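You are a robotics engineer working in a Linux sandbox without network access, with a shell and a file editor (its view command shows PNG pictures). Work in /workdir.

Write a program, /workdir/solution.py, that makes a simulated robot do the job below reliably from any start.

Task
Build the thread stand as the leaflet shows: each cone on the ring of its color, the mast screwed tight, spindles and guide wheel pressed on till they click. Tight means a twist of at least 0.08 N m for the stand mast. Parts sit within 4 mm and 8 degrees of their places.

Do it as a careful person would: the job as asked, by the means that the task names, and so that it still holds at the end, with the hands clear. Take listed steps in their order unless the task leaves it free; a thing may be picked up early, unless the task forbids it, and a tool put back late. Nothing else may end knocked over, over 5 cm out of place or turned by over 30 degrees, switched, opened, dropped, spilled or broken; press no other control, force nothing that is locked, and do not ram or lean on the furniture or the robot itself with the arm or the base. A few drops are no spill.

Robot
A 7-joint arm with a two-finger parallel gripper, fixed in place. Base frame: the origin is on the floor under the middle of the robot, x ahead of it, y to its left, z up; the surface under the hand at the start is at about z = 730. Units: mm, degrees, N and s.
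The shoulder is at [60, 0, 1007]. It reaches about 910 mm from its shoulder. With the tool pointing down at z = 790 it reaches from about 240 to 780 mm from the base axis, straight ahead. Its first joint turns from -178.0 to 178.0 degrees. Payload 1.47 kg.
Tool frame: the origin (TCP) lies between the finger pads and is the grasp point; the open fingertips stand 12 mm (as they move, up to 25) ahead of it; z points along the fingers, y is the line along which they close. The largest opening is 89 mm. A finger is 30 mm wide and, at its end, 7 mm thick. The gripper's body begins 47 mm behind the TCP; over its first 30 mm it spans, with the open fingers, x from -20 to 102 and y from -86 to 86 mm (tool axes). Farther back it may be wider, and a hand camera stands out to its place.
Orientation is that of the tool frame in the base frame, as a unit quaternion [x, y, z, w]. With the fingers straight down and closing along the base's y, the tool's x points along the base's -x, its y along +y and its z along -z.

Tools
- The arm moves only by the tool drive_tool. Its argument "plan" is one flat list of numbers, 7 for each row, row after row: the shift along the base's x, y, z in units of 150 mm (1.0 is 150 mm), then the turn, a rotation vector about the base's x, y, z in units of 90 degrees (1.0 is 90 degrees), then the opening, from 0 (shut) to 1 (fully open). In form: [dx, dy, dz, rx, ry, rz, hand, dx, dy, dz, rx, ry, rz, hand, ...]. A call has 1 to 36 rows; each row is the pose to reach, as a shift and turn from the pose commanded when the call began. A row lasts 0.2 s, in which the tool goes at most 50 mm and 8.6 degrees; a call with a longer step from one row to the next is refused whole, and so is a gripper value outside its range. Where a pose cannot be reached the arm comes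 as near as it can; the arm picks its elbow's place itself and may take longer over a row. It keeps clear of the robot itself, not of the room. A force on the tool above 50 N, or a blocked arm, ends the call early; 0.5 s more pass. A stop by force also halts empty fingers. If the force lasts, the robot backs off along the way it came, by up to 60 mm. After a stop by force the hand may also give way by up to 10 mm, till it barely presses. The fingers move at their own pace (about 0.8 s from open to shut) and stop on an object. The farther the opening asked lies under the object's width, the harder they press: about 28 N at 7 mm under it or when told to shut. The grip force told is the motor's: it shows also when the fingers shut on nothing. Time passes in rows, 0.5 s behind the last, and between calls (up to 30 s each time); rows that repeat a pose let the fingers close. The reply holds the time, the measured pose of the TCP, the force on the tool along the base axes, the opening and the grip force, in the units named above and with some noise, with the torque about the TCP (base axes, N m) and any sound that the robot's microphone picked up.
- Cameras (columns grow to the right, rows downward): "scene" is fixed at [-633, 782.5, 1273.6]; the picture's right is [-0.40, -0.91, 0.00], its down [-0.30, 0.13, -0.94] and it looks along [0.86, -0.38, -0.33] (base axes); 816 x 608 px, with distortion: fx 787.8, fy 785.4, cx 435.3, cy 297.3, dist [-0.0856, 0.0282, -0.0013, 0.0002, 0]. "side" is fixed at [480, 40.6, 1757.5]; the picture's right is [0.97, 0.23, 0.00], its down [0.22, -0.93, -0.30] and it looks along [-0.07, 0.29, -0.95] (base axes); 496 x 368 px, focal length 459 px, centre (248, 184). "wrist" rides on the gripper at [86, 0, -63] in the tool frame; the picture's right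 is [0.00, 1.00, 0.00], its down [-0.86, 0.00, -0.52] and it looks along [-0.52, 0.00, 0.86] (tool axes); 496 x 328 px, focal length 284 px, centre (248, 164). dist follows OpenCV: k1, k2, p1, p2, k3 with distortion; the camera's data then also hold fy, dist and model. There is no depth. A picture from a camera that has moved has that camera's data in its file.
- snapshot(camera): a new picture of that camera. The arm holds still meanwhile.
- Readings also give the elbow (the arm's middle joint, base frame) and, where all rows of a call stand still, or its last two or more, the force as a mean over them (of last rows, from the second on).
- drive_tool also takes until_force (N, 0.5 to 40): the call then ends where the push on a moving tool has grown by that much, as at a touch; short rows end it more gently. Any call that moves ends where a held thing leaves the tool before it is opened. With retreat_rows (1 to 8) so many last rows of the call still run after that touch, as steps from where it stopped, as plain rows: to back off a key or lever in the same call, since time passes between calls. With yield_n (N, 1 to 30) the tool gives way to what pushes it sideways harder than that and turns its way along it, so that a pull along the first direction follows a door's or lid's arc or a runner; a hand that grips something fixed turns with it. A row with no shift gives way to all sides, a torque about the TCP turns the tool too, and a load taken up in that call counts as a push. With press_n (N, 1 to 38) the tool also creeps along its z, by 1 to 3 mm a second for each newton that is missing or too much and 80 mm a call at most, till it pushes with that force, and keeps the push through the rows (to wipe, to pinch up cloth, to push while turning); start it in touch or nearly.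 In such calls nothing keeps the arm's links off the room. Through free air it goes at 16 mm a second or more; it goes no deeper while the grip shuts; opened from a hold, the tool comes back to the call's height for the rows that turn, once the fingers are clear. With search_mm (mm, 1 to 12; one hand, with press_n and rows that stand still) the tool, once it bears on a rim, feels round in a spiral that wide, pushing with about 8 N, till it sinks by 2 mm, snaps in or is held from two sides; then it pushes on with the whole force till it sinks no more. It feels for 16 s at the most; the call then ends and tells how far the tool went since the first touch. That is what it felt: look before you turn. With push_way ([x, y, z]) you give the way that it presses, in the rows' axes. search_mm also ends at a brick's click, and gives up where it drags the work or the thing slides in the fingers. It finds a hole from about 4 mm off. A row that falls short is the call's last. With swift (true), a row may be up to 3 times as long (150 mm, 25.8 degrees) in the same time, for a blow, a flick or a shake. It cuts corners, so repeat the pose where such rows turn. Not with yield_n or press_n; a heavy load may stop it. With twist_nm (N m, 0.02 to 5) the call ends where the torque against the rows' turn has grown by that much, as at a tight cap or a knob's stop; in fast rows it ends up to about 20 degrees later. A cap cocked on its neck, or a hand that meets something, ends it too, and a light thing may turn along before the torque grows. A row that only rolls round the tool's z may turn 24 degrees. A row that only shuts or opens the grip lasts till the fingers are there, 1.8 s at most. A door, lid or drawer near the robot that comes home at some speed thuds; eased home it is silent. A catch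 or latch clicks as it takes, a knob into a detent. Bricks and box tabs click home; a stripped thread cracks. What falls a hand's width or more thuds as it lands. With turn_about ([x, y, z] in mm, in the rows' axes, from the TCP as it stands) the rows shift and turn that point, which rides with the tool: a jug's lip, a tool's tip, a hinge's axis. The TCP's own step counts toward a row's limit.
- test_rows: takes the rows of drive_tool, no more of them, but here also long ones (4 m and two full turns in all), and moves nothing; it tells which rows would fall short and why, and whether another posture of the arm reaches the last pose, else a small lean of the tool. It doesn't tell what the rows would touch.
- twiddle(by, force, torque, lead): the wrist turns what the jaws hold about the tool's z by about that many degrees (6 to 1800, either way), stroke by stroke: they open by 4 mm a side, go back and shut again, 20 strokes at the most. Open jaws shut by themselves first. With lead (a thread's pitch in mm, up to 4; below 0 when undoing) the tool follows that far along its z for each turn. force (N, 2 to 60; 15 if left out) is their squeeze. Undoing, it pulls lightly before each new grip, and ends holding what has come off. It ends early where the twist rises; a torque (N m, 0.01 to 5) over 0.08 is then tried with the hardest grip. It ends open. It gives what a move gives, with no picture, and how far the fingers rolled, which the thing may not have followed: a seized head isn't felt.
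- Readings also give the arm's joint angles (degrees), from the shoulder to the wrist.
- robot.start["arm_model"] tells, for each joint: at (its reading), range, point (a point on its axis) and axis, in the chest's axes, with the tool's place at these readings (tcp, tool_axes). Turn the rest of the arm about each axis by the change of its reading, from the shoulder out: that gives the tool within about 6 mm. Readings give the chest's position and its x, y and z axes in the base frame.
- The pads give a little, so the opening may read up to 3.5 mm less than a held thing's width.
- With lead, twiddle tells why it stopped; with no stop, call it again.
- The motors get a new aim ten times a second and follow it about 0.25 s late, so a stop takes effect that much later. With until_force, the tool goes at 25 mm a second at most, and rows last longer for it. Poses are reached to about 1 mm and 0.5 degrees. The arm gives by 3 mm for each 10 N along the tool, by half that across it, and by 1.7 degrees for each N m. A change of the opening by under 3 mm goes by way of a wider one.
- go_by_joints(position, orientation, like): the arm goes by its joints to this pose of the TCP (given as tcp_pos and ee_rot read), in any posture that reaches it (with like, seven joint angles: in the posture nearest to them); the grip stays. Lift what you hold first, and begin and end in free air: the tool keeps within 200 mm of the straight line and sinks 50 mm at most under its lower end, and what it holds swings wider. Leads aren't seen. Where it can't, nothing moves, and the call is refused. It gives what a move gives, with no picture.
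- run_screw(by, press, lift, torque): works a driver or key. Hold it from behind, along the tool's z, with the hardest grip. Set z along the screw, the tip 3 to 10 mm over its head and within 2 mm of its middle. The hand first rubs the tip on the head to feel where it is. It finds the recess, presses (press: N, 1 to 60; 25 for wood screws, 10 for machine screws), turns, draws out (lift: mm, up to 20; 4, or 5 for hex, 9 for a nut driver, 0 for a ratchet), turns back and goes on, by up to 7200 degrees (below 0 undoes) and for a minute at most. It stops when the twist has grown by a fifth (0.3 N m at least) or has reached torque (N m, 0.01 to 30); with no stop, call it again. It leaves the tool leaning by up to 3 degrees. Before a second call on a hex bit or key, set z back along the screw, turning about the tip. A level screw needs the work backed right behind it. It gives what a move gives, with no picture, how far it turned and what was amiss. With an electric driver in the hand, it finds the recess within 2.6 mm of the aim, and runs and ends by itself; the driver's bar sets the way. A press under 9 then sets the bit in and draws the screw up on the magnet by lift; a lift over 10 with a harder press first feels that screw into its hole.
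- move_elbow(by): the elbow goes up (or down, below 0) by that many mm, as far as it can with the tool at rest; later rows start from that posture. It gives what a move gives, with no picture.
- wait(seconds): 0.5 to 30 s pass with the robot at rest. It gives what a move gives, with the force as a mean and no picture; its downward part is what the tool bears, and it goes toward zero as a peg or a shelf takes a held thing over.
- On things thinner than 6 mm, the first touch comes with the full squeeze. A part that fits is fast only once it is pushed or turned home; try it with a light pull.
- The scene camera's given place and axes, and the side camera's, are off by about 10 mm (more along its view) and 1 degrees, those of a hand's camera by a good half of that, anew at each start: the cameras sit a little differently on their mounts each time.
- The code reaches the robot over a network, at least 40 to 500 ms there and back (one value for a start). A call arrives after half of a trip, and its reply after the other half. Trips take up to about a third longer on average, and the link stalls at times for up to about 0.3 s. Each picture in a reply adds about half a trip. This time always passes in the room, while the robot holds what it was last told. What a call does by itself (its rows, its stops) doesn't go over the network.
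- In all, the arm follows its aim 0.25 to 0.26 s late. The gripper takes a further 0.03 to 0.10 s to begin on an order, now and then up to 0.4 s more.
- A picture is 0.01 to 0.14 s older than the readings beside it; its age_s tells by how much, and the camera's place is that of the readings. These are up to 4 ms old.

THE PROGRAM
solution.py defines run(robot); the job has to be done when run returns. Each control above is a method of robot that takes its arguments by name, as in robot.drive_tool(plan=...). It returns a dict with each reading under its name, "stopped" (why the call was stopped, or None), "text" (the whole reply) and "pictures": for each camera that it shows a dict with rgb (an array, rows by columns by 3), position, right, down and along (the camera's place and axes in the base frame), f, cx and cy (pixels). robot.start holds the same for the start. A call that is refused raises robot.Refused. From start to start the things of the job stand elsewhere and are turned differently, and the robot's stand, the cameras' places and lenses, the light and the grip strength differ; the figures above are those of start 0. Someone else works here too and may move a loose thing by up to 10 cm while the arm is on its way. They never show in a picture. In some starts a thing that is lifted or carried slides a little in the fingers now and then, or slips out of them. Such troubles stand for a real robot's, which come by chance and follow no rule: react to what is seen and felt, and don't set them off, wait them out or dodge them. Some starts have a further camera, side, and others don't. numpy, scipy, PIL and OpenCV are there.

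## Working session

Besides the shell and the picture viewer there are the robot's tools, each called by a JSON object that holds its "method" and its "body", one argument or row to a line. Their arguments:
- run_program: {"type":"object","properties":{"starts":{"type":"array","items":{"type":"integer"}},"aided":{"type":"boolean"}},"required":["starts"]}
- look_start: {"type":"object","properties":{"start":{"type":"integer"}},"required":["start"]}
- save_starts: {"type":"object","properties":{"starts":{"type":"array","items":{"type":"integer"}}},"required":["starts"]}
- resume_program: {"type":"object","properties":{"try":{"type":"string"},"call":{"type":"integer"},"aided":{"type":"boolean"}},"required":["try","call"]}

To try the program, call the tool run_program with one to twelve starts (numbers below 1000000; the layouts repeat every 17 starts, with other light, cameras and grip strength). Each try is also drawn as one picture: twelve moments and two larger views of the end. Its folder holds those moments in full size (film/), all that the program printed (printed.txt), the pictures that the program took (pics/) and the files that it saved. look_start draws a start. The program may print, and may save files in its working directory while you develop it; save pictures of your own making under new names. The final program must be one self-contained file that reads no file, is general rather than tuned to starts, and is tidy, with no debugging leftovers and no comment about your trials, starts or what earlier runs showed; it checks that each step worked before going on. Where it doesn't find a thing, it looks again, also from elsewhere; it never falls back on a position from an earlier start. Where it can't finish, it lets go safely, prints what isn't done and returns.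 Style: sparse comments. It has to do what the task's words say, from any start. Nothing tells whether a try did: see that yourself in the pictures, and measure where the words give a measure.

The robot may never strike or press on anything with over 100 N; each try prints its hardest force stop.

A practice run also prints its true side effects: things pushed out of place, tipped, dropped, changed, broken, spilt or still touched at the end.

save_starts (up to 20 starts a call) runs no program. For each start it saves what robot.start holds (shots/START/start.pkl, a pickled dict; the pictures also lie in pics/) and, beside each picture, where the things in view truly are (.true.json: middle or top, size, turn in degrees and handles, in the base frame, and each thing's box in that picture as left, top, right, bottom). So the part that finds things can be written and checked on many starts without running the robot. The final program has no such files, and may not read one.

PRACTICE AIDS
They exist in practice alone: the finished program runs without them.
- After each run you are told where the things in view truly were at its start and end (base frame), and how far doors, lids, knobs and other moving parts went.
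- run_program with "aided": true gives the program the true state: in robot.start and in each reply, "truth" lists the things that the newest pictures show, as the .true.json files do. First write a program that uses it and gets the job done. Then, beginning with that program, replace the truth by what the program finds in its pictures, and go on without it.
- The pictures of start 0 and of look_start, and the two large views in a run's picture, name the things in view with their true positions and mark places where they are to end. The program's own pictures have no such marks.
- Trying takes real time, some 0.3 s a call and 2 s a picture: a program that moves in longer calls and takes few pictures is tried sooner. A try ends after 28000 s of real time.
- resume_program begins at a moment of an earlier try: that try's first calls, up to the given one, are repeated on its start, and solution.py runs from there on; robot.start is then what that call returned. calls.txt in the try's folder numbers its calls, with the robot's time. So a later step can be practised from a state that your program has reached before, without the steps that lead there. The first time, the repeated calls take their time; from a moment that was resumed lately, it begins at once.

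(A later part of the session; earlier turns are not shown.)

```bash
cd /workdir && tail -60 solution.py && wc -l src/*.py
```

```text
            pose = home.shifted(lifts[scores.argmax()])
            if len(views) > 1:
                pose = fit(shape, pose, views, bench.others(thing), slack=(2, 2, 4, 1, 1, 15), spans=(3, 2))
            thing.pose, thing.lost = pose, match(shape, pose, views, bench.others(thing)) < SHOWN
            if not thing.lost and pose.p[2] < home.p[2] + 3 and (thing.fastened or shape not in (SPINDLE, MAST, WHEEL)):
                thing.home, thing.perched = seat.home, False
                return True
        if thing.fastened and shape is MAST:
            raise Unfinished("the mast is tight, but doesn't show at its height")
        thing.fastened = False
        return False

    def withdraw(self):
        """Sets down what is still held, and takes the hand clear of everything."""
        if self.bench is None:
            return
        with contextlib.suppress(Setback, Unfinished, self.robot.Refused):
            for thing in self.carried:
                self.set_down(thing)
        with contextlib.suppress(Setback, self.robot.Refused):
            if self.carried:
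                self.arm.lower(self.arm.aim.shifted(Z * (TABLE_HEIGHT - self.carried[0].points[:, 2].min())))
                self.release(60)
            self.rise_to(self.bench.base.p[2] + 280)


def run(robot):
    builder = Builder(robot)
    try:
        builder.build()
    except Unfinished as reason:
        left = ", ".join(seat.shape.name for seat in SEATS[builder.done:])
        print(f"Not finished: {reason}. Still to be fitted: {left}.")
    builder.withdraw()


def run(robot):
    import pickle
    w = Builder(robot); w.find_base(); arm = w.arm; log = []
    def note(tag, cmd):
        a = (arm.tool.p, arm.tool.R, arm.joints)
        r = robot.snapshot(camera="wrist")
        log.append(dict(tag=tag, cmd=cmd, drive=a, snap={k: r[k] for k in ("tcp_pos", "ee_rot", "joint angles", "clock")}, pic=r["pictures"]["wrist"]))
    def go(rows, **k):
        rows = np.array(rows, float); plan = np.c_[rows / 150, np.zeros((len(rows), 4))].round(6).ravel().tolist()
        arm.read(robot.drive_tool(plan=plan, **k)); return rows[-1]
    for yaw in (0, 120):
        w.look(w.bench.base.p, 190, yaw); c = np.zeros(3); note("look", c.copy()); note("again", c.copy())
        for k in range(8):
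            c = c + go([[0, 0, 0.1 * (-1) ** k]]); note("nudge", c.copy())
        for k in range(2):
            c = c + go([[0, 0, 0]] * 2); note("still", c.copy())
        for k in range(4):
            c = c + go([[0, 0, 20], [0, 0, 20], [0, 0, 10], [0, 0, 0], [0, 0, 0]]); note("updown", c.copy())
        for d in ([.5, 0, 0], [.5, 0, 0], [-1, 0, 0], [0, .5, 0], [0, .5, 0], [0, -1, 0]):
            c = c + go([d]); note("step", c.copy())
        for k in range(3):
            go([[0, 0, 0]] * 3, press_n=3, push_way=[0, 0, -1]); note("press", c.copy())
        c = c + go([[0, 0, 10], [0, 0, 20], [0, 0, 20]]); note("up", c.copy()); arm.resume()
    pickle.dump(dict(log=log, start={k: v for k, v in robot.start.items() if k != "pictures"}, pic0={k: v for k, v in robot.start["pictures"]["wrist"].items() if k != "rgb"}, base=(w.bench.base.p, w.bench.base.R), white=w.white), open("exp.pkl", "wb"))
  298 src/a_geometry.py
  184 src/b_arm.py
  247 src/c_pictures.py
  206 src/d_bench.py
  283 src/e_plans.py
  527 src/f_job.py
 1745 total
```

```bash
cd /workdir && cat src/a_geometry.py src/b_arm.py
```

```text
"""Builds the thread stand: spindles, pads, holders, cones, retainers, mast, guide wheel.

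The hand camera is calibrated on the base's rings. Parts are found by fitting their outlines to
several pictures, gripped where the hand is clear of everything else, stood upright if need be,
measured again in the hand, and checked on the stand before the next one is fetched.
Units are mm, degrees and N, in the robot's base frame.
"""
import collections
import contextlib
import functools
import itertools

import cv2
import numpy as np
from scipy.ndimage import gaussian_filter1d
from scipy.optimize import least_squares
from scipy.spatial.transform import Rotation

X, Y, Z = np.eye(3)
WIRE_SIDE = 2
BALL = 2.0


def unit(v):
    return v / np.maximum(np.linalg.norm(v, axis=-1, keepdims=True), 1e-9)


def norm(v):
    return float(np.linalg.norm(v))


def turn(vector):
    return Rotation.from_rotvec(vector, degrees=True).as_matrix()


def turn_between(first, second):
    return Rotation.from_matrix(second @ first.T).as_rotvec(degrees=True)


def angle(a, b):
    return np.degrees(np.arccos(np.clip((unit(a) * unit(b)).sum(axis=-1), -1, 1)))


def bearing(v):
    return np.degrees(np.arctan2(v[..., 1], v[..., 0]))


def wrap(degrees, period=360):
    return (degrees + period / 2) % period - period / 2


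def heading(degrees):
    a = np.radians(degrees)
    return np.stack([np.cos(a), np.sin(a), np.zeros_like(a)], axis=-1)


def frame(z, x=X):
    """Axes with the given z, and with x as near to the given x as can be."""
    z = unit(np.asarray(z, float))
    if norm(np.cross(z, x)) < 1e-6:
        x = Y if abs(z[1]) < 0.9 else Z
    x = unit(x - (x @ z) * z)
    return np.column_stack([x, np.cross(z, x), z])


def circle(z, radius, count, phase=0.0):
    """Points on a circle round the z axis, and their tangents."""
    a = phase + np.arange(count) * 360 / count
    return heading(a) * radius + Z * z, heading(a + 90)


def segment(start, end, spacing):
    """Points along a line, and their tangents."""
    start, end = np.asarray(start, float), np.asarray(end, float)
    count = max(1, round(norm(end - start) / spacing))
    share = (np.arange(count)[:, None] + 0.5) / count
    return start + share * (end - start), np.tile(unit(end - start), (count, 1))


class Pose:
    """A place and its axes, or a whole batch of them."""

    def __init__(self, p=(0, 0, 0), R=None):
        self.p = np.array(p, float)
        self.R = np.eye(3) if R is None else np.array(R, float)

    @classmethod
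    def batch(cls, poses):
        return cls([pose.p for pose in poses], [pose.R for pose in poses])

    def __len__(self):
        return len(self.p)

    def __getitem__(self, index):
        return Pose(self.p[index], self.R[index])

    def __matmul__(self, other):
        return Pose(self.p + (self.R @ other.p[..., None])[..., 0], self.R @ other.R)

    @property
    def axis(self):
        return self.R[..., 2]

    @property
    def tilt(self):
        return angle(self.axis, Z)

    def inverse(self):
        back = np.swapaxes(self.R, -1, -2)
        return Pose(-(back @ self.p[..., None])[..., 0], back)

    def at(self, points):
        points = np.asarray(points, float)
        if points.ndim == 1:
            return self.R @ points + self.p
        return points @ np.swapaxes(self.R, -1, -2) + self.p[..., None, :]

    def local(self, points):
        return (points - self.p) @ self.R

    def shifted(self, shift):
        return Pose(self.p + shift, self.R)

    def turned(self, vector, about):
        R = turn(vector)
        return Pose(about + R @ (self.p - about), R @ self.R)

    def toward(self, other, share):
        return Pose(self.p + share * (other.p - self.p), turn(share * turn_between(self.R, other.R)) @ self.R)


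def same_pose(first, second, shift, degrees):
    return norm(first.p - second.p) < shift and norm(turn_between(first.R, second.R)) < degrees


class Shape:
    """A solid of revolution, given as (height, radius) corners above the middle of its foot.

    rims: its sharp circular edges. painted, black: the heights between which it is coloured, or black.
    leans: the tilts at which it can come to rest. grips: the heights at which it can be held.
    sure: the score in pictures from which it counts as seen.
    """

    period = 15

    def __init__(self, name, colour, outer, rims, leans, grips, bore=None, painted=None, black=None, sure=0.36):
        self.name, self.colour, self.rims, self.leans, self.grips = name, colour, rims, leans, grips
        self.outer = np.array(outer, float)
        self.outer[:, 0] += np.arange(len(outer)) * 1e-4
        self.bore = np.array(bore or [(0, -9), (1, -9)], float)
        self.height, self.radius = self.outer.max(axis=0)
        self.painted, self.black, self.sure = painted or (0, self.height), black, sure
        self.middle = Z * self.height / 2
        self.size = float(np.hypot(self.height / 2, self.radius))
        self.balls = self._fill()
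        self._outlines = {}

    def radius_at(self, z):
        return np.interp(z, *self.outer.T)

    def depth(self, points):
        """How far points lie inside the material; below 0 outside."""
        r, z = np.hypot(points[..., 0], points[..., 1]), points[..., 2]
        wall = np.minimum(self.radius_at(z) - r, r - np.interp(z, *self.bore.T))
        return np.minimum(wall, np.minimum(z, self.height - z))

    def distance(self, points):
        """About how far points are from the part, its bore taken as filled."""
        r, z = np.hypot(points[..., 0], points[..., 1]), points[..., 2]
        beyond = np.maximum(-z, z - self.height)
        aside = r - self.radius_at(z)
        return np.where((beyond > 0) & (aside > 0), np.hypot(beyond, aside), np.maximum(beyond, aside))

    def _fill(self):
        """Balls (x, y, z, radius) that stand in for the part where clearance is judged."""
        rings = [(z, self.radius_at(z) - BALL) for z in np.linspace(BALL, self.height - BALL, round(self.height / 4.5))]
        rings += [(z, inner) for z, r in (rings[0], rings[-1]) for inner in np.arange(r - 6, 3, -6)]
        points = np.vstack([circle(z, r, int(r * 1.2) + 3, phase=z * 40)[0] for z, r in rings])
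        return np.c_[points, np.full(len(points), BALL)]

    def outline(self, pose, eye):
        """Edge points seen from the eye, their tangents, and the side that the paint lies on."""
        sight = eye - pose.at(self.middle)
        key = (round(angle(sight, pose.axis) / 4), round(np.log(norm(sight)) * 3))
        if key not in self._outlines:
            slant = np.radians(key[0] * 4)
            eye = self.middle + np.exp(key[1] / 3) * np.array([np.sin(slant), 0, np.cos(slant)])
            self._outlines[key] = self._outline(eye)
        points, tangents, sides = self._outlines[key]
        R = frame(pose.axis, sight)
        return points @ R.T + pose.p, tangents @ R.T, sides

    def _outline(self, eye):
        pieces = [circle(z, r, int(np.clip(r * 2.2, 20, 44))) for z, r in self.rims]
        for (z0, r0), (z1, r1) in zip(self.outer, self.outer[1:]):
            cosine = (r0 + (r1 - r0) / (z1 - z0) * (eye[2] - z0)) / max(eye[0], 1e-6)
            if z1 - z0 > 3 and abs(cosine) < 1:
                for way in heading(np.degrees(np.arccos(cosine)) * np.array([-1, 1])):
                    pieces.append(segment(way * r0 + Z * z0, way * r1 + Z * z1, max(3, self.height / 30)))
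        points, tangents = (np.vstack(part) for part in zip(*pieces))
        rays = unit(eye - points)
        steps = np.arange(0.8, 2 * self.size, 0.8)
        seen = self.depth(points[:, None] + rays[:, None] * steps[:, None]).max(axis=1) < 0.2
        points, tangents, rays = points[seen], tangents[seen], rays[seen]
        across = unit(np.cross(tangents, rays))
        steps = np.arange(2 * self.size, -2 * self.size, -0.8)
        sides = np.zeros(len(points))
        for side in (-1, 1):
            probes = (points + side * across)[:, None] + rays[:, None] * steps[:, None]
            inside = self.depth(probes) > 0
            z = probes[np.arange(len(points)), inside.argmax(axis=1), 2]
            sides += side * (inside.any(axis=1) & (z >= self.painted[0]) & (z <= self.painted[1]))
        return points, tangents, sides


class Wheel(Shape):
    """A hub with six spokes along its x axis and every 60 degrees, a wire rim and eyelets."""

    RIM, EYELETS, WIRE, LEVEL = 51.3, 56.7, 1.5, 3.6
    period = 60

    def __init__(self):
        super().__init__("guide wheel", None, [(0, 10.8), (24, 10.8)], [(24, 10.8)], leans=(), grips=(19, 14), sure=0.3)
        pieces = [circle(self.LEVEL, self.RIM, 72, phase=2.5)]
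        for way in heading(np.arange(6) * 60):
            pieces.append(segment(way * 17 + Z * self.LEVEL, way * 47 + Z * self.LEVEL, 3.5))
        self.wires = tuple(np.vstack(part) for part in zip(*pieces))
        points = np.vstack([self.wires[0], circle(self.LEVEL, self.EYELETS + 3, 6)[0]])
        self.balls = np.vstack([self.balls, np.c_[points, np.full(len(points), BALL)]])

    def outline(self, pose, eye):
        wires = pose.at(self.wires[0]), self.wires[1] @ pose.R.T, np.full(len(self.wires[0]), WIRE_SIDE)
        return tuple(np.concatenate(pair) for pair in zip(super().outline(pose, eye), wires))


class Drawing:
    """Flat lines whose look doesn't depend on where they are seen from."""

    middle = np.zeros(3)

    def __init__(self, colour, pieces):
        self.colour = colour
        self.points, self.tangents = (np.vstack([piece[i] for piece in pieces]) for i in range(2))
        self.sides = np.concatenate([np.full(len(points), side) for points, _, side in pieces])

    def outline(self, pose, eye):
        return pose.at(self.points), self.tangents @ pose.R.T, self.sides


def ring_edges(station):
    inner, outer = (circle(0, radius, 44) for radius in RING_RADII)
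    return [(inner[0] + station, inner[1], 1), (outer[0] + station, outer[1], -1)]


def cone_shape(colour):
    outer = [(0, 24.8), (4.9, 24.8), (9.3, 27.8), (74.5, 19.2), (76.6, 17), (76.6, 11.6), (85, 11.6)]
    rims = [(0, 17), (0, 24.8), (4.9, 24.8), (9.3, 27.8), (74.5, 19.2), (76.6, 11.6), (85, 11.6), (85, 8.4)]
    return Shape(colour + " cone", colour, outer, rims, leans=(14, 98), grips=(58, 42, 22),
                 bore=[(0, 17), (85, 8.4)], painted=(5, 76.7))


def lines(ends, spacing, side):
    return [(*segment(start, end, spacing), side) for start, end in ends]


SPINDLE = Shape("spindle", None, [(0, 3), (1, 3.6), (13, 3.6), (13, 7), (15, 7), (16, 4.7), (131, 4.7), (133, 3.4)],
                [(0, 3), (13.5, 6.9), (131, 4.7)], leans=(91,), grips=(112, 80), black=(20, 125), sure=0.45)
PAD = Shape("felt pad", "dark", [(0, 27), (10, 27)], [(0.5, 27), (10, 27), (0, 7.5), (10, 7.5)],
            leans=(20, 90), grips=(5, 7.5), bore=[(0, 7.5), (10, 7.5)])
HOLDER = Shape("cone holder", "red", [(0, 14.8), (39, 11.3), (40, 10.5)], [(0, 14.8), (39.8, 10.6), (0, 5.1), (40, 5.1)],
               leans=(25, 95, 180), grips=(28, 18), bore=[(0, 5.1), (40, 5.1)])
RETAINER = Shape("retainer", None, [(0, 13.3), (8.5, 13.3), (14, 9)],
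                 [(0, 13.3), (8.5, 13.3), (14, 9), (0, 5), (14, 5)],
                 leans=(39, 90, 180), grips=(5, 6.5, 3), bore=[(0, 5), (14, 5)])
MAST = Shape("mast", None, [(0, 9.5), (15.4, 9.5), (15.4, 5.2), (150, 5.2), (150, 12.2), (177.5, 12.2), (177.5, 4), (190.5, 4)],
             [(0, 9.5), (15.4, 9.5), (150, 12.2), (177.5, 12.2), (190, 3.8)], leans=(89,), grips=(164,),
             black=(153, 175), sure=0.42)
WHEEL = Wheel()
COLOURS = ("blue", "gold", "green")
CONES = {colour: cone_shape(colour) for colour in COLOURS}

# The base's frame lies in the middle of its top, with x toward the blue ring.
BASE_RADIUS, BASE_HEIGHT, BOARD_HEIGHT, RACK_HEIGHT, SPINDLE_PIN = 98.0, 20.0, 11.0, 16.0, 13.0
TABLE_HEIGHT, THREAD_PITCH = 730.0, 1.25
RING_RADII, RACK_HALF = (22.2, 35.7), np.array([62.0, 11.5])
STATIONS = {colour: 58 * heading(120 * i) for i, colour in enumerate(COLOURS)}
BASE = Drawing("vivid", [edge for station in STATIONS.values() for edge in ring_edges(station)])

# The board's frame lies in the middle of its top, with y toward the leaflet.
BOARD_HALF = np.array([360.0, 150.0])
BOARD_CORNERS = np.array([[-1, -1, 0], [1, -1, 0], [1, 1, 0], [-1, 1, 0]]) * [*BOARD_HALF, 0]
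BOARD = Drawing(None, lines(zip(BOARD_CORNERS, np.roll(BOARD_CORNERS, 1, axis=0)), 10, 0))

# The leaflet is an A3 card; its frame lies in the middle of its lower edge.
LEAFLET_HALF, LEAFLET_LENGTH, LEAFLET_SLOPE = 210.0, 297.0, 60.0
LEAFLET = Drawing(None, lines([((-201, y, 0), (201, y, 0)) for y in (3, 95, 182)]
                              + [((x, 8, 0), (x, 182, 0)) for x in (-205, 0, 205)]
                              + [((x, 95, 0), (x, 182, 0)) for x in (-100.5, 100.5)], 7, WIRE_SIDE))


class Chain:
    """The arm's joints, from the model that the robot gives of itself."""

    FREE = [0, 1, 3, 4, 5]

    def __init__(self, start):
        model = start["arm_model"]
        chest = Pose(start["chest position"], np.transpose(start["chest axes"]))
        self.rest, self.limits = np.array(model["at"]), np.array(model["range"])
        self.points, self.axes = chest.at(model["point"]), unit(np.array(model["axis"]) @ chest.R.T)
        self.tool = chest @ Pose(model["tcp"], np.transpose(model["tool_axes"]))
        self.shoulder = self.points[0]

    def forward(self, joints):
        """The tool's poses, and each joint's axis and point, for rows of joint angles."""
        link, axes, points = Pose(), [], []
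        for axis, point, change in zip(self.axes, self.points, (joints - self.rest).T):
            R = turn(change[:, None] * axis)
            link = link @ Pose(point - R @ point, R)
            axes.append(link.R @ axis)
            points.append(link.at(point))
        return link @ self.tool, np.stack(axes, axis=1), np.stack(points, axis=1)

    def may_reach(self, goals):
        """A quick test that rules out goals for which the wrist would be too far off."""
        wrist = self.tool.local(self.points[5])
        upper, fore = norm(self.points[3] - self.points[1]), norm(self.points[5] - self.points[3])
        apart = np.linalg.norm(goals.p + goals.axis * wrist[2] - self.shoulder, axis=1)
        return apart < upper + fore + norm(wrist[:2])

    def solve(self, goals):
        """Joint angles with the elbow upright, the joints' places, and which goals are well in reach."""
        joints = np.tile([0.0, 0, 0, 75, 0, 75, 0], (len(goals), 1))
        joints[:, 0] = bearing(goals.p - 250 * goals.axis - self.shoulder)
        for _ in range(16):
            tool, axes, points = self.forward(joints)
            error = np.c_[goals.p - tool.p, 250 * (goals.axis - tool.axis)]
            axes, levers = axes[:, self.FREE], tool.p[:, None] - points[:, self.FREE]
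            J = np.concatenate([np.cross(axes, levers), 250 * np.cross(axes, tool.axis[:, None])], axis=2)
            step = np.degrees(np.linalg.solve(J @ J.transpose(0, 2, 1) + 60 * np.eye(5), J @ error[..., None]))
            joints[:, self.FREE] += step[..., 0] / np.maximum(1, np.abs(step).max(axis=1) / 25)
        tool, _, points = self.forward(joints)
        joints[:, 6] = bearing(np.einsum("ni,nij->nj", goals.R[..., 0], tool.R))
        reached = np.linalg.norm(error, axis=1) < 1
        reached &= ((joints > self.limits[:, 0] + 12) & (joints < self.limits[:, 1] - 12)).all(axis=1)
        reached &= (joints[:, 3] > 38) & (np.abs(joints[:, 4]) < 110) & (joints[:, 5] > -50)
        return joints, points, reached


FULL_OPENING = 89.1


def fingertip(gap):
    """How far the fingertips stand ahead of the TCP; the fingers swing forward as they shut."""
    return np.sqrt(55 ** 2 - (gap / 2 - 9.03) ** 2) - 29.6


def hand_boxes(gap):
    """The hand as boxes in the tool's frame: low corner, high corner, spacing of points on them."""
    tip, y = fingertip(gap), gap / 2
    finger = [((-15, y, tip - 14), (15, y + 7, tip), 5), ((-15, y, tip - 42), (15, y + 14, tip - 14), 7),
              ((-12, y, tip - 60), (12, y + 24, tip - 40), 9), ((-10, 20, -95), (10, y + 42, tip - 52), 12)]
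    other = [((a[0], -b[1], a[2]), (b[0], -a[1], b[2]), spacing) for a, b, spacing in finger]
    body = [((-23, -52, -80), (23, 52, -47), 10), ((-38, -52, -152), (38, 52, -80), 16),
            ((-60, -20, -123), (-20, 20, -78), 14), ((72, -17, -100), (112, 17, -60), 12),
            ((30, -6, -128), (80, 6, -85), 14), ((-50, -50, -300), (50, 50, -152), 25)]
    return finger + other + body


@functools.lru_cache(maxsize=None)
def hand_corners(gap):
    return np.array([corner for low, high, _ in hand_boxes(gap) for corner in itertools.product(*zip(low, high))])


@functools.lru_cache(maxsize=None)
def hand_balls(gap):
    """Balls on the hand's surface; the sparser they stand, the larger they are."""
    balls = []
    for low, high, spacing in hand_boxes(gap):
        lines = [np.linspace(a, b, int(np.ceil((b - a) / spacing)) + 1) for a, b in zip(low, high)]
        points = np.array(list(itertools.product(*lines)))
        points = points[((points == low) | (points == high)).any(axis=1)]
        balls.append(np.c_[points, np.full(len(points), (spacing - 5) * 0.6)])
    return np.vstack(balls)


def straight(start, end, step=45.0):
    count = int(max(norm(end.p - start.p) / step, norm(turn_between(start.R, end.R)) / 7.8)) + 1
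    return [start.toward(end, (i + 1) / count) for i in range(count)]


class Arm:
    """Sends rows to the robot, and keeps track of the commanded pose that rows count from."""

    def __init__(self, robot):
        self.robot, self.chain = robot, Chain(robot.start)
        self.read(robot.start)
        self.opening = self.gap
        self.resume()

    def read(self, reply):
        self.tool = Pose(reply["tcp_pos"], Rotation.from_quat(reply["ee_rot"]).as_matrix())
        self.joints = np.array(reply["joint angles"])
        self.gap, self.force = reply["finger_gap"], np.array(reply["contact_force"])
        self.stopped, self.text = reply["stopped"], reply["text"]

    def resume(self):
        self.aim, self.doubt = self.tool, 20.0

    def plan(self, poses):
        """Rows for as many of the poses as fit in one call, and how many those are."""
        rows, last, count = [], np.zeros(6), 0
        for pose in poses:
            row = np.r_[(pose.p - self.aim.p) / 150, turn_between(self.aim.R, pose.R) / 90]
            pieces = int(max(norm((row - last)[:3]) * 150 / 49, norm((row - last)[3:]) * 90 / 8.4)) + 1
            if len(rows) + pieces > 36:
                break
            rows += list(np.linspace(last, row, pieces + 1)[1:])
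            last, count = row, count + 1
        hand = np.clip(self.opening / FULL_OPENING, 0, 1)
        return np.c_[rows, np.full(len(rows), hand)].round(6).ravel().tolist(), count

    def can_follow(self, poses):
        return "would fall short" not in self.robot.test_rows(plan=self.plan(poses)[0])

    def follow(self, poses, **options):
        """Goes through the poses; False if something ended that early."""
        while poses:
            plan, count = self.plan(poses)
            self.read(self.robot.drive_tool(plan=plan, **options))
            if self.stopped or "out of reach" in self.text:
                self.resume()
                return False
            self.doubt += 0.02 + norm(poses[count - 1].p - self.aim.p) / 400
            self.aim, poses = poses[count - 1], poses[count:]
        self.aim = self.aim.toward(self.tool, self.doubt / (self.doubt + 1))
        self.doubt /= self.doubt + 1
        return True

    def move(self, goal, step=45.0, settle=1, **options):
        return self.follow(straight(self.aim, goal, step) + [goal] * settle, **options)

    def lower(self, goal):
        """Goes down slowly; False if the hand or its load met something."""
        near = goal.shifted(Z * min(7, self.aim.p[2] - goal.p[2]))
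        return self.follow(straight(self.aim, near, 20) + straight(near, goal, 2.5), until_force=5)

    def align(self, goal, point, tolerance, height_tolerance=2.0):
        """Every move ends a little off, so this nudges the tool till a point that rides with it is in place."""
        for attempt in range(14):
            miss, leeway = self.tool.at(point) - goal.at(point), 1 + attempt / 12
            if norm(miss[:2]) < tolerance * leeway and abs(miss[2]) < height_tolerance * leeway:
                break
            if norm(self.force) > 4.5 or not self.follow([goal.shifted(Z * 0.05 * (-1) ** attempt)]):
                break

    def press(self, force, rows, give_way=False):
        """Creeps straight down till it pushes with that force; True if something clicked."""
        sideways = self.force * [1, 1, 0]
        shift = unit(sideways) * min(0.3 * norm(sideways), 0.9) * (give_way and norm(sideways) > 1.2)
        plan = self.plan([self.aim.shifted(shift)] * rows)[0]
        self.read(self.robot.drive_tool(plan=plan, press_n=force, push_way=[0, 0, -1]))
        self.resume()
        return any(sound in self.text for sound in ("snap", "click"))

    def twiddle(self, by, torque):
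        reply = self.robot.twiddle(by=by, force=15, torque=torque, lead=np.sign(by) * THREAD_PITCH)
        self.read(reply)
        self.resume()
        self.opening = self.gap

    def unwind(self):
        """Brings the elbow upright again, with the tool ending where it is."""
        joints = self.chain.solve(Pose.batch([self.aim]))[0][0]
        quaternion = Rotation.from_matrix(self.aim.R).as_quat()
        self.read(self.robot.go_by_joints(position=self.aim.p.tolist(), orientation=quaternion.tolist(),
                                          like=joints.tolist()))
        self.resume()

    def set_opening(self, opening):
        self.opening = opening
        self.read(self.robot.drive_tool(plan=self.plan([self.aim] * 2)[0]))
```

```bash
cd /workdir && cat src/c_pictures.py src/d_bench.py
```

```text
# Hue, its tolerance, and the saturations between which a pixel begins to count.
PAINTS = {"red": (8, 12, 0.38, 0.52), "gold": (41, 12, 0.44, 0.58), "green": (130, 32, 0.18, 0.32),
          "blue": (221, 25, 0.25, 0.42)}


def ramp(value, zero, one):
    return np.clip((value - zero) / (one - zero), 0, 1)


def blur(image, sigma):
    return cv2.GaussianBlur(image, (0, 0), sigma)


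def sample(image, pixels):
    """The image at a two-dimensional array of pixel places."""
    return cv2.remap(image, pixels.astype(np.float32), None, cv2.INTER_LINEAR, borderMode=cv2.BORDER_REPLICATE)


def camera_pose(picture):
    axes = np.transpose([picture["right"], picture["down"], picture["along"]])
    return Pose(picture["position"], Rotation.from_matrix(axes).as_matrix())


class View:
    """A picture and the camera's pose; for the hand camera also the hand, which hides some of it."""

    def __init__(self, picture, camera, white=1.0, hand=None, gap=0.0):
        self.camera, self.hand, self.gap = camera, hand, gap
        self.f, self.centre = picture["f"], np.array([picture["cx"], picture["cy"]]) - 0.5
        self.rgb = (picture["rgb"] / white).astype(np.float32)
        self.size = np.array(self.rgb.shape[1::-1])
        if "dist" in picture:
            lens = np.array([[self.f, 0, self.centre[0]], [0, picture.get("fy", self.f), self.centre[1]], [0, 0, 1]])
            ideal = np.array([[self.f, 0, self.centre[0]], [0, self.f, self.centre[1]], [0, 0, 1]])
            self.rgb = cv2.undistort(self.rgb, lens, np.array(picture["dist"], float), None, ideal)
        self._paints = {}

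    def project(self, points):
        local = self.camera.local(points)
        return local[..., :2] / np.maximum(local[..., 2:], 1) * self.f + self.centre

    def rays(self, pixels):
        return np.c_[(pixels - self.centre) / self.f, np.ones(len(pixels))] @ self.camera.R.T

    def normals(self, points, tangents):
        along = unit(self.project(points + 0.1 * tangents) - self.project(points))
        return np.c_[-along[:, 1], along[:, 0]]

    def free(self):
        """1 where the picture shows something other than the hand."""
        mask = np.zeros(self.size[::-1], np.float32)
        mask[3:-3, 3:-3] = 1
        for low, high, _ in hand_boxes(self.gap)[:8] if self.hand is not None else []:
            corners = np.array(list(itertools.product(*zip(np.subtract(low, 1), np.add(high, 1)))))
            corners[:, 2] = np.maximum(corners[:, 2], -65)
            cv2.fillConvexPoly(mask, cv2.convexHull(self.project(self.hand.at(corners)).astype(np.int32)), 0)
        return mask

    def shows(self, points):
        return sample(self.free, self.project(points)[None])[0] > 0.9

    def paint(self, colour):
        """How well each pixel has that colour, from 0 to 1."""
        if colour not in self._paints:
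            hue, saturation, value = cv2.split(cv2.cvtColor(blur(self.rgb, 0.7), cv2.COLOR_RGB2HSV))
            if colour == "vivid":
                match = np.max([self.paint(each) for each in COLOURS], axis=0)
            elif colour == "dark":
                match = ramp(value / np.percentile(value, 80), 0.72, 0.56) * ramp(saturation, 0.36, 0.24)
            else:
                middle, spread, low, high = PAINTS[colour]
                match = ramp(abs(wrap(hue - middle)), 1.5 * spread, spread) * ramp(saturation, low, high)
                match *= ramp(value, 20, 40)
            self._paints[colour] = match.astype(np.float32)
        return self._paints[colour]

    def grain(self):
        """The way that edges run at each pixel, as a doubled angle, and how clearly."""
        smooth = blur(self.rgb, 0.8)
        dx, dy = (cv2.Sobel(smooth, -1, *order, scale=1 / 8) for order in ((1, 0), (0, 1)))
        xx, yy, xy = ((a * b).mean(axis=2) for a, b in ((dx, dx), (dy, dy), (dx, dy)))
        return blur(np.dstack([xx - yy, 2 * xy]) / (xx + yy + 9)[..., None], 0.7)

    def agreement(self, colour, outline, shifts):
        """For each shift of an outline: how well the picture bears it out, and how much of it shows."""
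        points, tangents, sides = outline
        normals = self.normals(points, tangents)
        pixels = self.project(points + shifts[:, None])
        weights = sample(self.free, pixels)
        doubled = np.c_[normals[:, 0] ** 2 - normals[:, 1] ** 2, 2 * normals.prod(axis=1)]
        score = (sample(self.grain, pixels) * doubled).sum(axis=2)
        if colour:
            inward = 2 * normals * sides[:, None]
            contrast = sample(self.paint(colour), pixels + inward) - sample(self.paint(colour), pixels - inward)
            score = np.where(abs(sides) == 1, 0.4 * score + 0.6 * contrast, score)
        return (score * weights).sum(axis=1) / len(points), weights.mean(axis=1)

    def edges(self, colour, outline, span):
        """Looks across an outline for edges. Gives the outline's points, normals, edge pixels and weights."""
        points, tangents, sides = outline
        pixels, normals = self.project(points), self.normals(points, tangents)
        offsets = np.arange(-span - 3, span + 3.1, 0.5)
        line = pixels[:, None] + normals[:, None] * offsets[:, None]
        beside = normals[:, None, ::-1] * [1, -1]
        profile = sum(sample(self.rgb, line + k * beside) for k in (-1, 0, 1)) / 3
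        slope = np.linalg.norm(gaussian_filter1d(profile, 1.3, axis=1, order=1), axis=2) * 2
        wires = sides == WIRE_SIDE
        if wires.any():
            width = Wheel.WIRE * self.f / norm(points.mean(axis=0) - self.camera.p)
            slope[wires] = gaussian_filter1d(slope[wires], 2 * width + 1, axis=1)
        merit = np.sqrt(slope) * np.exp(-0.5 * (offsets / span) ** 2) * (abs(offsets) <= span)
        if colour:
            paint = sample(self.paint(colour), line)
            rise = (np.roll(paint, -4, axis=1) - np.roll(paint, 4, axis=1)) * sides[:, None]
            merit *= np.where(abs(sides[:, None]) == 1, np.clip(rise, 0.25, 0.7), 1)
        merit *= (slope >= np.roll(slope, 1, axis=1)) & (slope >= np.roll(slope, -1, axis=1))
        best, rows = np.clip(merit.argmax(axis=1), 1, len(offsets) - 2), np.arange(len(points))
        before, peak, after = (slope[rows, best + k] for k in (-1, 0, 1))
        found = pixels + normals * (offsets[best] + 0.25 * (after - before) / (2 * peak - before - after + 1e-6))[:, None]
        weights = ramp(peak, 3, 14) * (merit.max(axis=1) > 0) * (sample(self.free, found[None])[0] > 0.9)
        keep = (weights > 0) & self.shows(points)
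        return points[keep], normals[keep], found[keep], weights[keep]


def visible_outline(shape, pose, view, others=()):
    """The part of a shape's outline that the other things don't hide."""
    points, tangents, sides = shape.outline(pose, view.camera.p)
    lengths = np.linalg.norm(view.camera.p - points, axis=1)
    rays = (view.camera.p - points) / lengths[:, None]
    seen = np.ones(len(points), bool)
    for other in others:
        along = ((other.middle - points) * rays).sum(axis=1)
        near = np.linalg.norm(points + along[:, None] * rays - other.middle, axis=1) < other.shape.size + 2
        if near.any():
            steps = along[near, None] + np.arange(-other.shape.size, other.shape.size, 3)
            probes = other.pose.local(points[near, None] + rays[near, None] * steps[..., None])
            seen[near] &= ~((other.shape.distance(probes) < 1.5) & (steps > 5)).any(axis=1)
    return points[seen], tangents[seen], sides[seen]


def in_sight(shape, pose, view, others, within):
    """The share of the outline that shows in the view; none if it is farther off than given."""
    if norm(pose.p - view.camera.p) > within or view.camera.local(pose.p)[2] < 60:
        return 0.0
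    points = visible_outline(shape, pose, view, others)[0]
    return view.shows(points).sum() / len(shape.outline(pose, view.camera.p)[0]) if len(points) else 0.0


def scan(shape, pose, shifts, views, others=()):
    """How well the views bear out the shape at each shift from the pose, from about 0 to 1."""
    total, weight = np.zeros(len(shifts)), np.zeros(len(shifts))
    for view in views:
        outline = visible_outline(shape, pose, view, others)
        if len(outline[0]) > 8:
            stride = 1 if len(shifts) == 1 else len(outline[0]) // 50 + 1
            score, share = view.agreement(shape.colour, [part[::stride] for part in outline], shifts)
            unhidden = len(outline[0]) / len(shape.outline(pose, view.camera.p)[0])
            total, weight = total + score * unhidden, weight + share * unhidden
    return total / (weight + 0.15)


def match(shape, pose, views, others=()):
    return float(scan(shape, pose, np.zeros((1, 3)), views, others)[0])


def fit(shape, pose, views, others=(), slack=(8, 8, 8, 15, 15, 15), axes=np.eye(3), spans=(5, 3, 2), about=None):
    """Moves a pose till the outline lies on the edges in the views.

    The slack tells how far the given pose may be off, along and round the given axes.
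    """
    start, pivot = pose, shape.middle if about is None else pose.local(about)
    stiffness = np.kron(np.eye(2), axes.T) / np.array(slack, float)[:, None]
    for span in spans:
        found = [(view, *view.edges(shape.colour, outline, span)) for view in views
                 if len((outline := visible_outline(shape, pose, view, others))[0])]
        found = [(view, pose.local(points), *rest) for view, points, *rest in found]
        for tolerance in np.array([0.8, 0.5, 0.3, 0.25]) * span:
            centre = pose.at(pivot)
            rows = [stiffness]
            misses = [stiffness @ np.r_[start.at(pivot) - centre, turn_between(pose.R, start.R)]]
            for view, local, normals, edges, weights in found:
                points = pose.at(local)
                pixels, depth = view.project(points), view.camera.local(points)[:, 2:]
                miss = ((edges - pixels) * normals).sum(axis=1)
                pull = np.c_[view.f * normals, -((pixels - view.centre) * normals).sum(axis=1)] / depth
                pull = pull @ view.camera.R.T
                trust = np.sqrt(weights) / (1 + (miss / tolerance / 1.5) ** 2) / 1.5
                rows.append(np.c_[pull, np.radians(np.cross(points - centre, pull))] * trust[:, None])
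                misses.append(miss * trust)
            step = np.linalg.lstsq(np.vstack(rows), np.concatenate(misses), rcond=None)[0]
            pose = pose.turned(step[3:], centre).shifted(step[:3])
    return pose


def find_rings(view, height, centre, reach):
    """The best place for the base's three rings at that height, and how well they show."""
    cell = 3.0
    line = np.arange(-reach, reach + 1, cell)
    x, y = np.meshgrid(centre[0] + line, centre[1] + line)
    pixels = view.project(np.dstack([x, y, np.full_like(x, height)]))
    r = np.hypot(*np.mgrid[-15:16, -15:16]) * cell
    ring, white = (r > RING_RADII[0]) & (r < RING_RADII[1]), (r < RING_RADII[0] - 5) | ((r > 40) & (r < 45))
    kernel = (ring / ring.sum() - white / white.sum()).astype(np.float32)
    free = sample(view.free, pixels)
    rings = {colour: cv2.dilate(cv2.filter2D(sample(view.paint(colour), pixels) * free, -1, kernel), None)
             for colour in COLOURS}
    best = -1.0, None
    for yaw in range(0, 360, 4):
        R = turn(Z * yaw)
        scores = [np.roll(rings[colour], -np.round(R @ STATIONS[colour] / cell).astype(int)[1::-1], axis=(0, 1))
                  for colour in COLOURS]
        score = 0.7 * np.mean(scores, axis=0) + 0.3 * np.min(scores, axis=0)
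        at = np.unravel_index(blur(score, 1).argmax(), score.shape)
        if score[at] > best[0]:
            best = float(score[at]), Pose([x[at], y[at], height], R)
    return best


def calibrate(views, mount, base, others):
    """Fits the camera's pose on the hand, and the base's place and turn, to the rings in several views."""
    def model(x):
        camera = mount @ Pose(x[:3], turn(x[3:6]))
        for view in views:
            view.camera = view.hand @ camera
        return camera, base.turned(Z * x[8], base.p).shifted([*x[6:8], 0])

    def misses(x):
        pose = model(x)[1]
        return np.concatenate([((view.project(pose.at(local)) - edges) * normals).sum(axis=1) * weights
                               for view, local, normals, edges, weights in found])

    def residuals(x, scale):
        miss = misses(x)
        return np.r_[np.sign(miss) * scale * np.sqrt(np.log1p((miss / scale) ** 2)), x[:3] / 2, 3 * x[3:6]]

    x = np.zeros(9)
    for span in (12, 6, 3, 2):
        pose = model(x)[1]
        found = [(view, *view.edges(BASE.colour, visible_outline(BASE, pose, view, others), span)) for view in views
                 if in_sight(BASE, pose, view, others, 520) > 0.4]
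        found = [(view, pose.local(points), *rest) for view, points, *rest in found]
        x = least_squares(residuals, x, args=(span / 4,), x_scale="jac").x
    return *model(x), float(np.median(abs(misses(x))))


class Thing:
    """A part and the views that show it.

    held, home: its pose in the hand, and on the base once seated. perched: it is on its post, but not home.
    """

    def __init__(self, shape, pose, score=1.0, views=()):
        self.shape, self.pose, self.score, self.views = shape, pose, score, list(views)
        self.held = self.width = self.home = None
        self.lost = self.perched = self.fastened = self.stayed = False

    @property
    def middle(self):
        return self.pose.at(self.shape.middle)

    @property
    def points(self):
        return self.pose.at(self.shape.balls[:, :3])

    def distance(self, points):
        return self.shape.distance(self.pose.local(points))

    def overlaps(self, other):
        return (norm(self.middle - other.middle) < self.shape.size + other.shape.size
                and min(self.distance(other.points).min(), other.distance(self.points).min()) < -1.5)


def grid(reach, step):
    line = np.arange(-reach, reach + 0.1, step)
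    return np.array([[x, y, 0] for y in line for x in line])


def best_views(point, views, count):
    showing = [view for view in views if view.shows(point + grid(12, 12)).mean() > 0.5]
    return sorted(showing, key=lambda view: norm(view.camera.p - point))[:count]


def resting(shape, R, place, floor):
    """The pose with those axes that has its middle over the place and touches the floor."""
    heights, radii = shape.outer.T
    sag = ((heights - shape.height / 2) * R[2, 2] - radii * np.hypot(R[2, 0], R[2, 1])).min()
    return Pose(np.r_[place[:2], floor - sag] - R @ shape.middle, R)


def leaning(lean, yaw):
    return turn(Z * yaw) @ turn(Y * lean)


def reversed_end_for_end(shape, pose):
    return pose @ Pose(Z * shape.height, turn(Y * 180))


class Bench:
    """What is known of the workplace: where the board, base, rack, leaflet and parts are."""

    def __init__(self, base):
        self.base, self.things, self.rack = base, [], None
        self.board = base @ Pose([-20, 0, -BASE_HEIGHT], turn(Z * -90))
        self.leaflet = self.board @ Pose([0, 165, -6], turn(X * LEAFLET_SLOPE))

    def locate_fixtures(self, views):
        self.board = self._locate(BOARD, self.board, views, grid(120, 5), (0, -3, 3))
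        shifts = np.array([[x, y, 0] for x in range(-120, 121, 5) for y in range(-30, 91, 3)])
        self.leaflet = self._locate(LEAFLET, self.leaflet, views, shifts, range(-10, 11, 2))

    def _locate(self, drawing, guess, views, shifts, yaws):
        shifts, found = shifts @ self.board.R.T, []
        for yaw in yaws:
            pose = guess.turned(Z * yaw, guess.p)
            scores = scan(drawing, pose, shifts, views)
            found.append((scores.max(), pose.shifted(shifts[scores.argmax()])))
        return fit(drawing, max(found, key=lambda pair: pair[0])[1], views, slack=(9, 9, 0.01, 0.01, 0.01, 3))

    def locate_rack(self):
        feet = np.array([thing.pose.p for thing in self.loose(SPINDLE) if thing.pose.tilt < 9])
        if self.rack is None and len(feet) == 3:
            self.rack = Pose(feet.mean(axis=0), frame(Z, feet[1] - feet[0]))

    def move_base(self, base):
        self.base = base
        for thing in self.seated():
            thing.pose = base @ thing.home

    def others(self, *but):
        return [thing for thing in self.things if not thing.lost and thing not in but]

    def loose(self, shape=None):
        return [thing for thing in self.others() if thing.home is None and shape in (None, thing.shape)]

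    def seated(self):
        return [thing for thing in self.things if thing.home is not None]

    def floor(self, points, margin=0.0):
        """The height of the table, board, rack or base under each point."""
        top = self.board.p[2]
        on_board = (np.abs(self.board.local(points)[..., :2]) < BOARD_HALF + margin).all(axis=-1)
        height = np.where(on_board, top, top - BOARD_HEIGHT)
        if self.rack is not None:
            inside = np.abs(self.rack.local(points)[..., :2]) < RACK_HALF + 2 * margin
            height = np.where(inside.all(axis=-1), top + RACK_HEIGHT, height)
        radius = np.linalg.norm((points - self.base.p)[..., :2], axis=-1)
        return np.where(radius < BASE_RADIUS + 2 * margin, self.base.p[2], height)

    def standing_height(self, shape, points):
        """The height of an upright part's foot; a spindle only stands with its pin in the rack or the base."""
        if shape is SPINDLE:
            return np.maximum(self.floor(points), self.board.p[2] + RACK_HEIGHT) - SPINDLE_PIN
        return self.floor(points)

    def on_table(self, points):
        place, card = self.board.local(points), self.leaflet.local(points)
        behind_leaflet = (np.abs(card[..., 0]) < LEAFLET_HALF) & (card[..., 2] < 0)
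        return (np.abs(place[..., :2] - [0, 60]) < [560, 330]).all(axis=-1) & ~behind_leaflet

    def hints(self, shape, views, centre, reach, axis):
        """Places for the middle of the shape that are worth a closer look, with their scores."""
        step, tile = 3, 24
        count = int(np.ceil(2 * reach / step / tile))
        line = (np.arange(count * tile) - count * tile / 2) * step
        places = np.dstack([*np.meshgrid(line, line), np.zeros((len(line), len(line)))]) + centre
        places[..., 2] = self.standing_height(shape, places) if axis[2] > 0.5 else self.floor(places)
        places[..., 2] += shape.height / 2 if axis[2] > 0.5 else shape.radius
        if shape.colour:
            pixels = [view.project(places) for view in views]
            free = [sample(view.free, at) for view, at in zip(views, pixels)]
            total = sum(sample(view.paint(shape.colour), at) * shown for view, at, shown in zip(views, pixels, free))
            scores = blur(total / (sum(free) + 0.3), shape.radius / step / 2)
        else:
            scores = np.zeros(places.shape[:2], np.float32)
            for i, j in itertools.product(range(0, len(line), tile), repeat=2):
                block = places[i:i + tile, j:j + tile].reshape(-1, 3)
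                middle, R = block.mean(axis=0), frame(axis)
                if self.on_table(block).any():
                    near = sorted(views, key=lambda view: norm(view.camera.p - middle))[:5]
                    tried = Pose(middle - R @ shape.middle, R)
                    scores[i:i + tile, j:j + tile] = scan(shape, tried, block - middle, near).reshape(tile, tile)
        scores *= self.on_table(places) & (np.linalg.norm((places - self.base.p)[..., :2], axis=-1) > 14)
        peaks = (scores == cv2.dilate(scores, np.ones((9, 9)))) & (scores > 0.15)
        return list(zip(scores[peaks], places[peaks]))

    def examine(self, shape, place, views, others):
        """The shape in the posture near that place that the views bear out best."""
        views = best_views(place, views, 4)
        others = [other for other in others if norm(other.middle - place) < 200]
        shifts = grid(max(9, min(shape.size * 0.4, 21)) // 3 * 3, 3)
        postures = [(0, yaw) for yaw in (range(0, 60, 10) if shape is WHEEL else [0])]
        for lean in shape.leans:
            step = 360 if lean == 180 else 45 if lean < 45 else 6 if shape.size > 60 else 20
            postures += [(lean, yaw) for yaw in range(0, 360, step)]
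        floors = np.unique(self.floor(place + circle(0, min(shape.size, 25), 8)[0]))
        trials = []
        for lean, yaw in postures:
            for floor in [self.standing_height(shape, place)] if shape is SPINDLE and lean == 0 else floors:
                pose = resting(shape, leaning(lean, yaw), place, floor)
                scores = scan(shape, pose, shifts, views, others)
                trials.append((scores.max(), pose.shifted(shifts[scores.argmax()])))
        poses = [pose for _, pose in sorted(trials, key=lambda pair: -pair[0])]
        poses = poses[:3] + [pose for pose in poses[3:] if pose.tilt < 1][:len(floors)]
        found = [self.refine(shape, pose, views, others) for pose in poses]
        best = max(found, key=lambda thing: thing.score)
        if shape not in (PAD, WHEEL):
            found.append(self.refine(shape, reversed_end_for_end(shape, best.pose), views, others))
        return max(found, key=lambda thing: thing.score + 0.02 * (thing.pose.tilt < 1))

    def refine(self, shape, pose, views, others):
        """The thing that the views show near that pose, laid flat on the floor where it nearly is."""
        pose = fit(shape, pose, views, others, slack=(8, 8, 4, 15, 15, 15))
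        if shape is PAD and pose.tilt > 100:
            pose = reversed_end_for_end(shape, pose)
        points, middle = pose.at(shape.balls[:, :3]), pose.at(shape.middle)
        standing = shape is SPINDLE and pose.tilt < 9
        afloat = (points[:, 2] - BALL - self.floor(points)).min() + SPINDLE_PIN * standing
        score = match(shape, pose, views, others) - np.clip(0.04 * (abs(afloat) - 1.5), 0, 0.15)
        for lean in [0] + [lean for lean in shape.leans if lean > 80]:
            if abs(pose.tilt - lean) < 9:
                axis = leaning(lean, bearing(pose.axis))[:, 2]
                floor = self.standing_height(shape, middle) if standing else self.floor(middle)
                flat = resting(shape, frame(axis, pose.R[:, 0]), middle, floor)
                flat = fit(shape, flat, views, others, slack=(8, 8, 0.01, 0.01, 0.01, 15), spans=(3, 2))
                if (flat_score := match(shape, flat, views, others)) > score - 0.06:
                    pose, score = flat, flat_score
        if shape.black and views:
            core = pose.at(segment(*np.outer(shape.black, Z), 4)[0])
            dark = max((sample(view.paint("dark"), view.project(core)[None]) * view.shows(core)).mean() for view in views)
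            score *= ramp(dark, 0.1, 0.5)
        return Thing(shape, pose, score, views)

    def search(self, shape, wanted, views, centre, reach, fallen=False):
        """Things of that shape that aren't known yet, the clearest first."""
        axes = [Z]
        if fallen and not shape.colour and shape.leans:
            axes += list(heading(np.arange(0, 180, 6 if shape.size > 60 else 45)))
        known, found = self.others(), []
        hints = [hint for axis in axes for hint in self.hints(shape, views, centre, reach, axis)]
        places = [place for _, place in sorted(hints, key=lambda pair: -pair[0])
                  if all(other.distance(place) > 2 for other in known)]
        for place in places:
            if len(found) < 2 * wanted + 4 and all(thing.distance(place) > 2 or thing.score < 0.5 for thing in found):
                found.append(self.examine(shape, place, views, known))
        kept = []
        for thing in sorted(found, key=lambda thing: -thing.score):
            if not any(thing.overlaps(other) for other in known + kept):
                kept.append(thing)
        return kept
```

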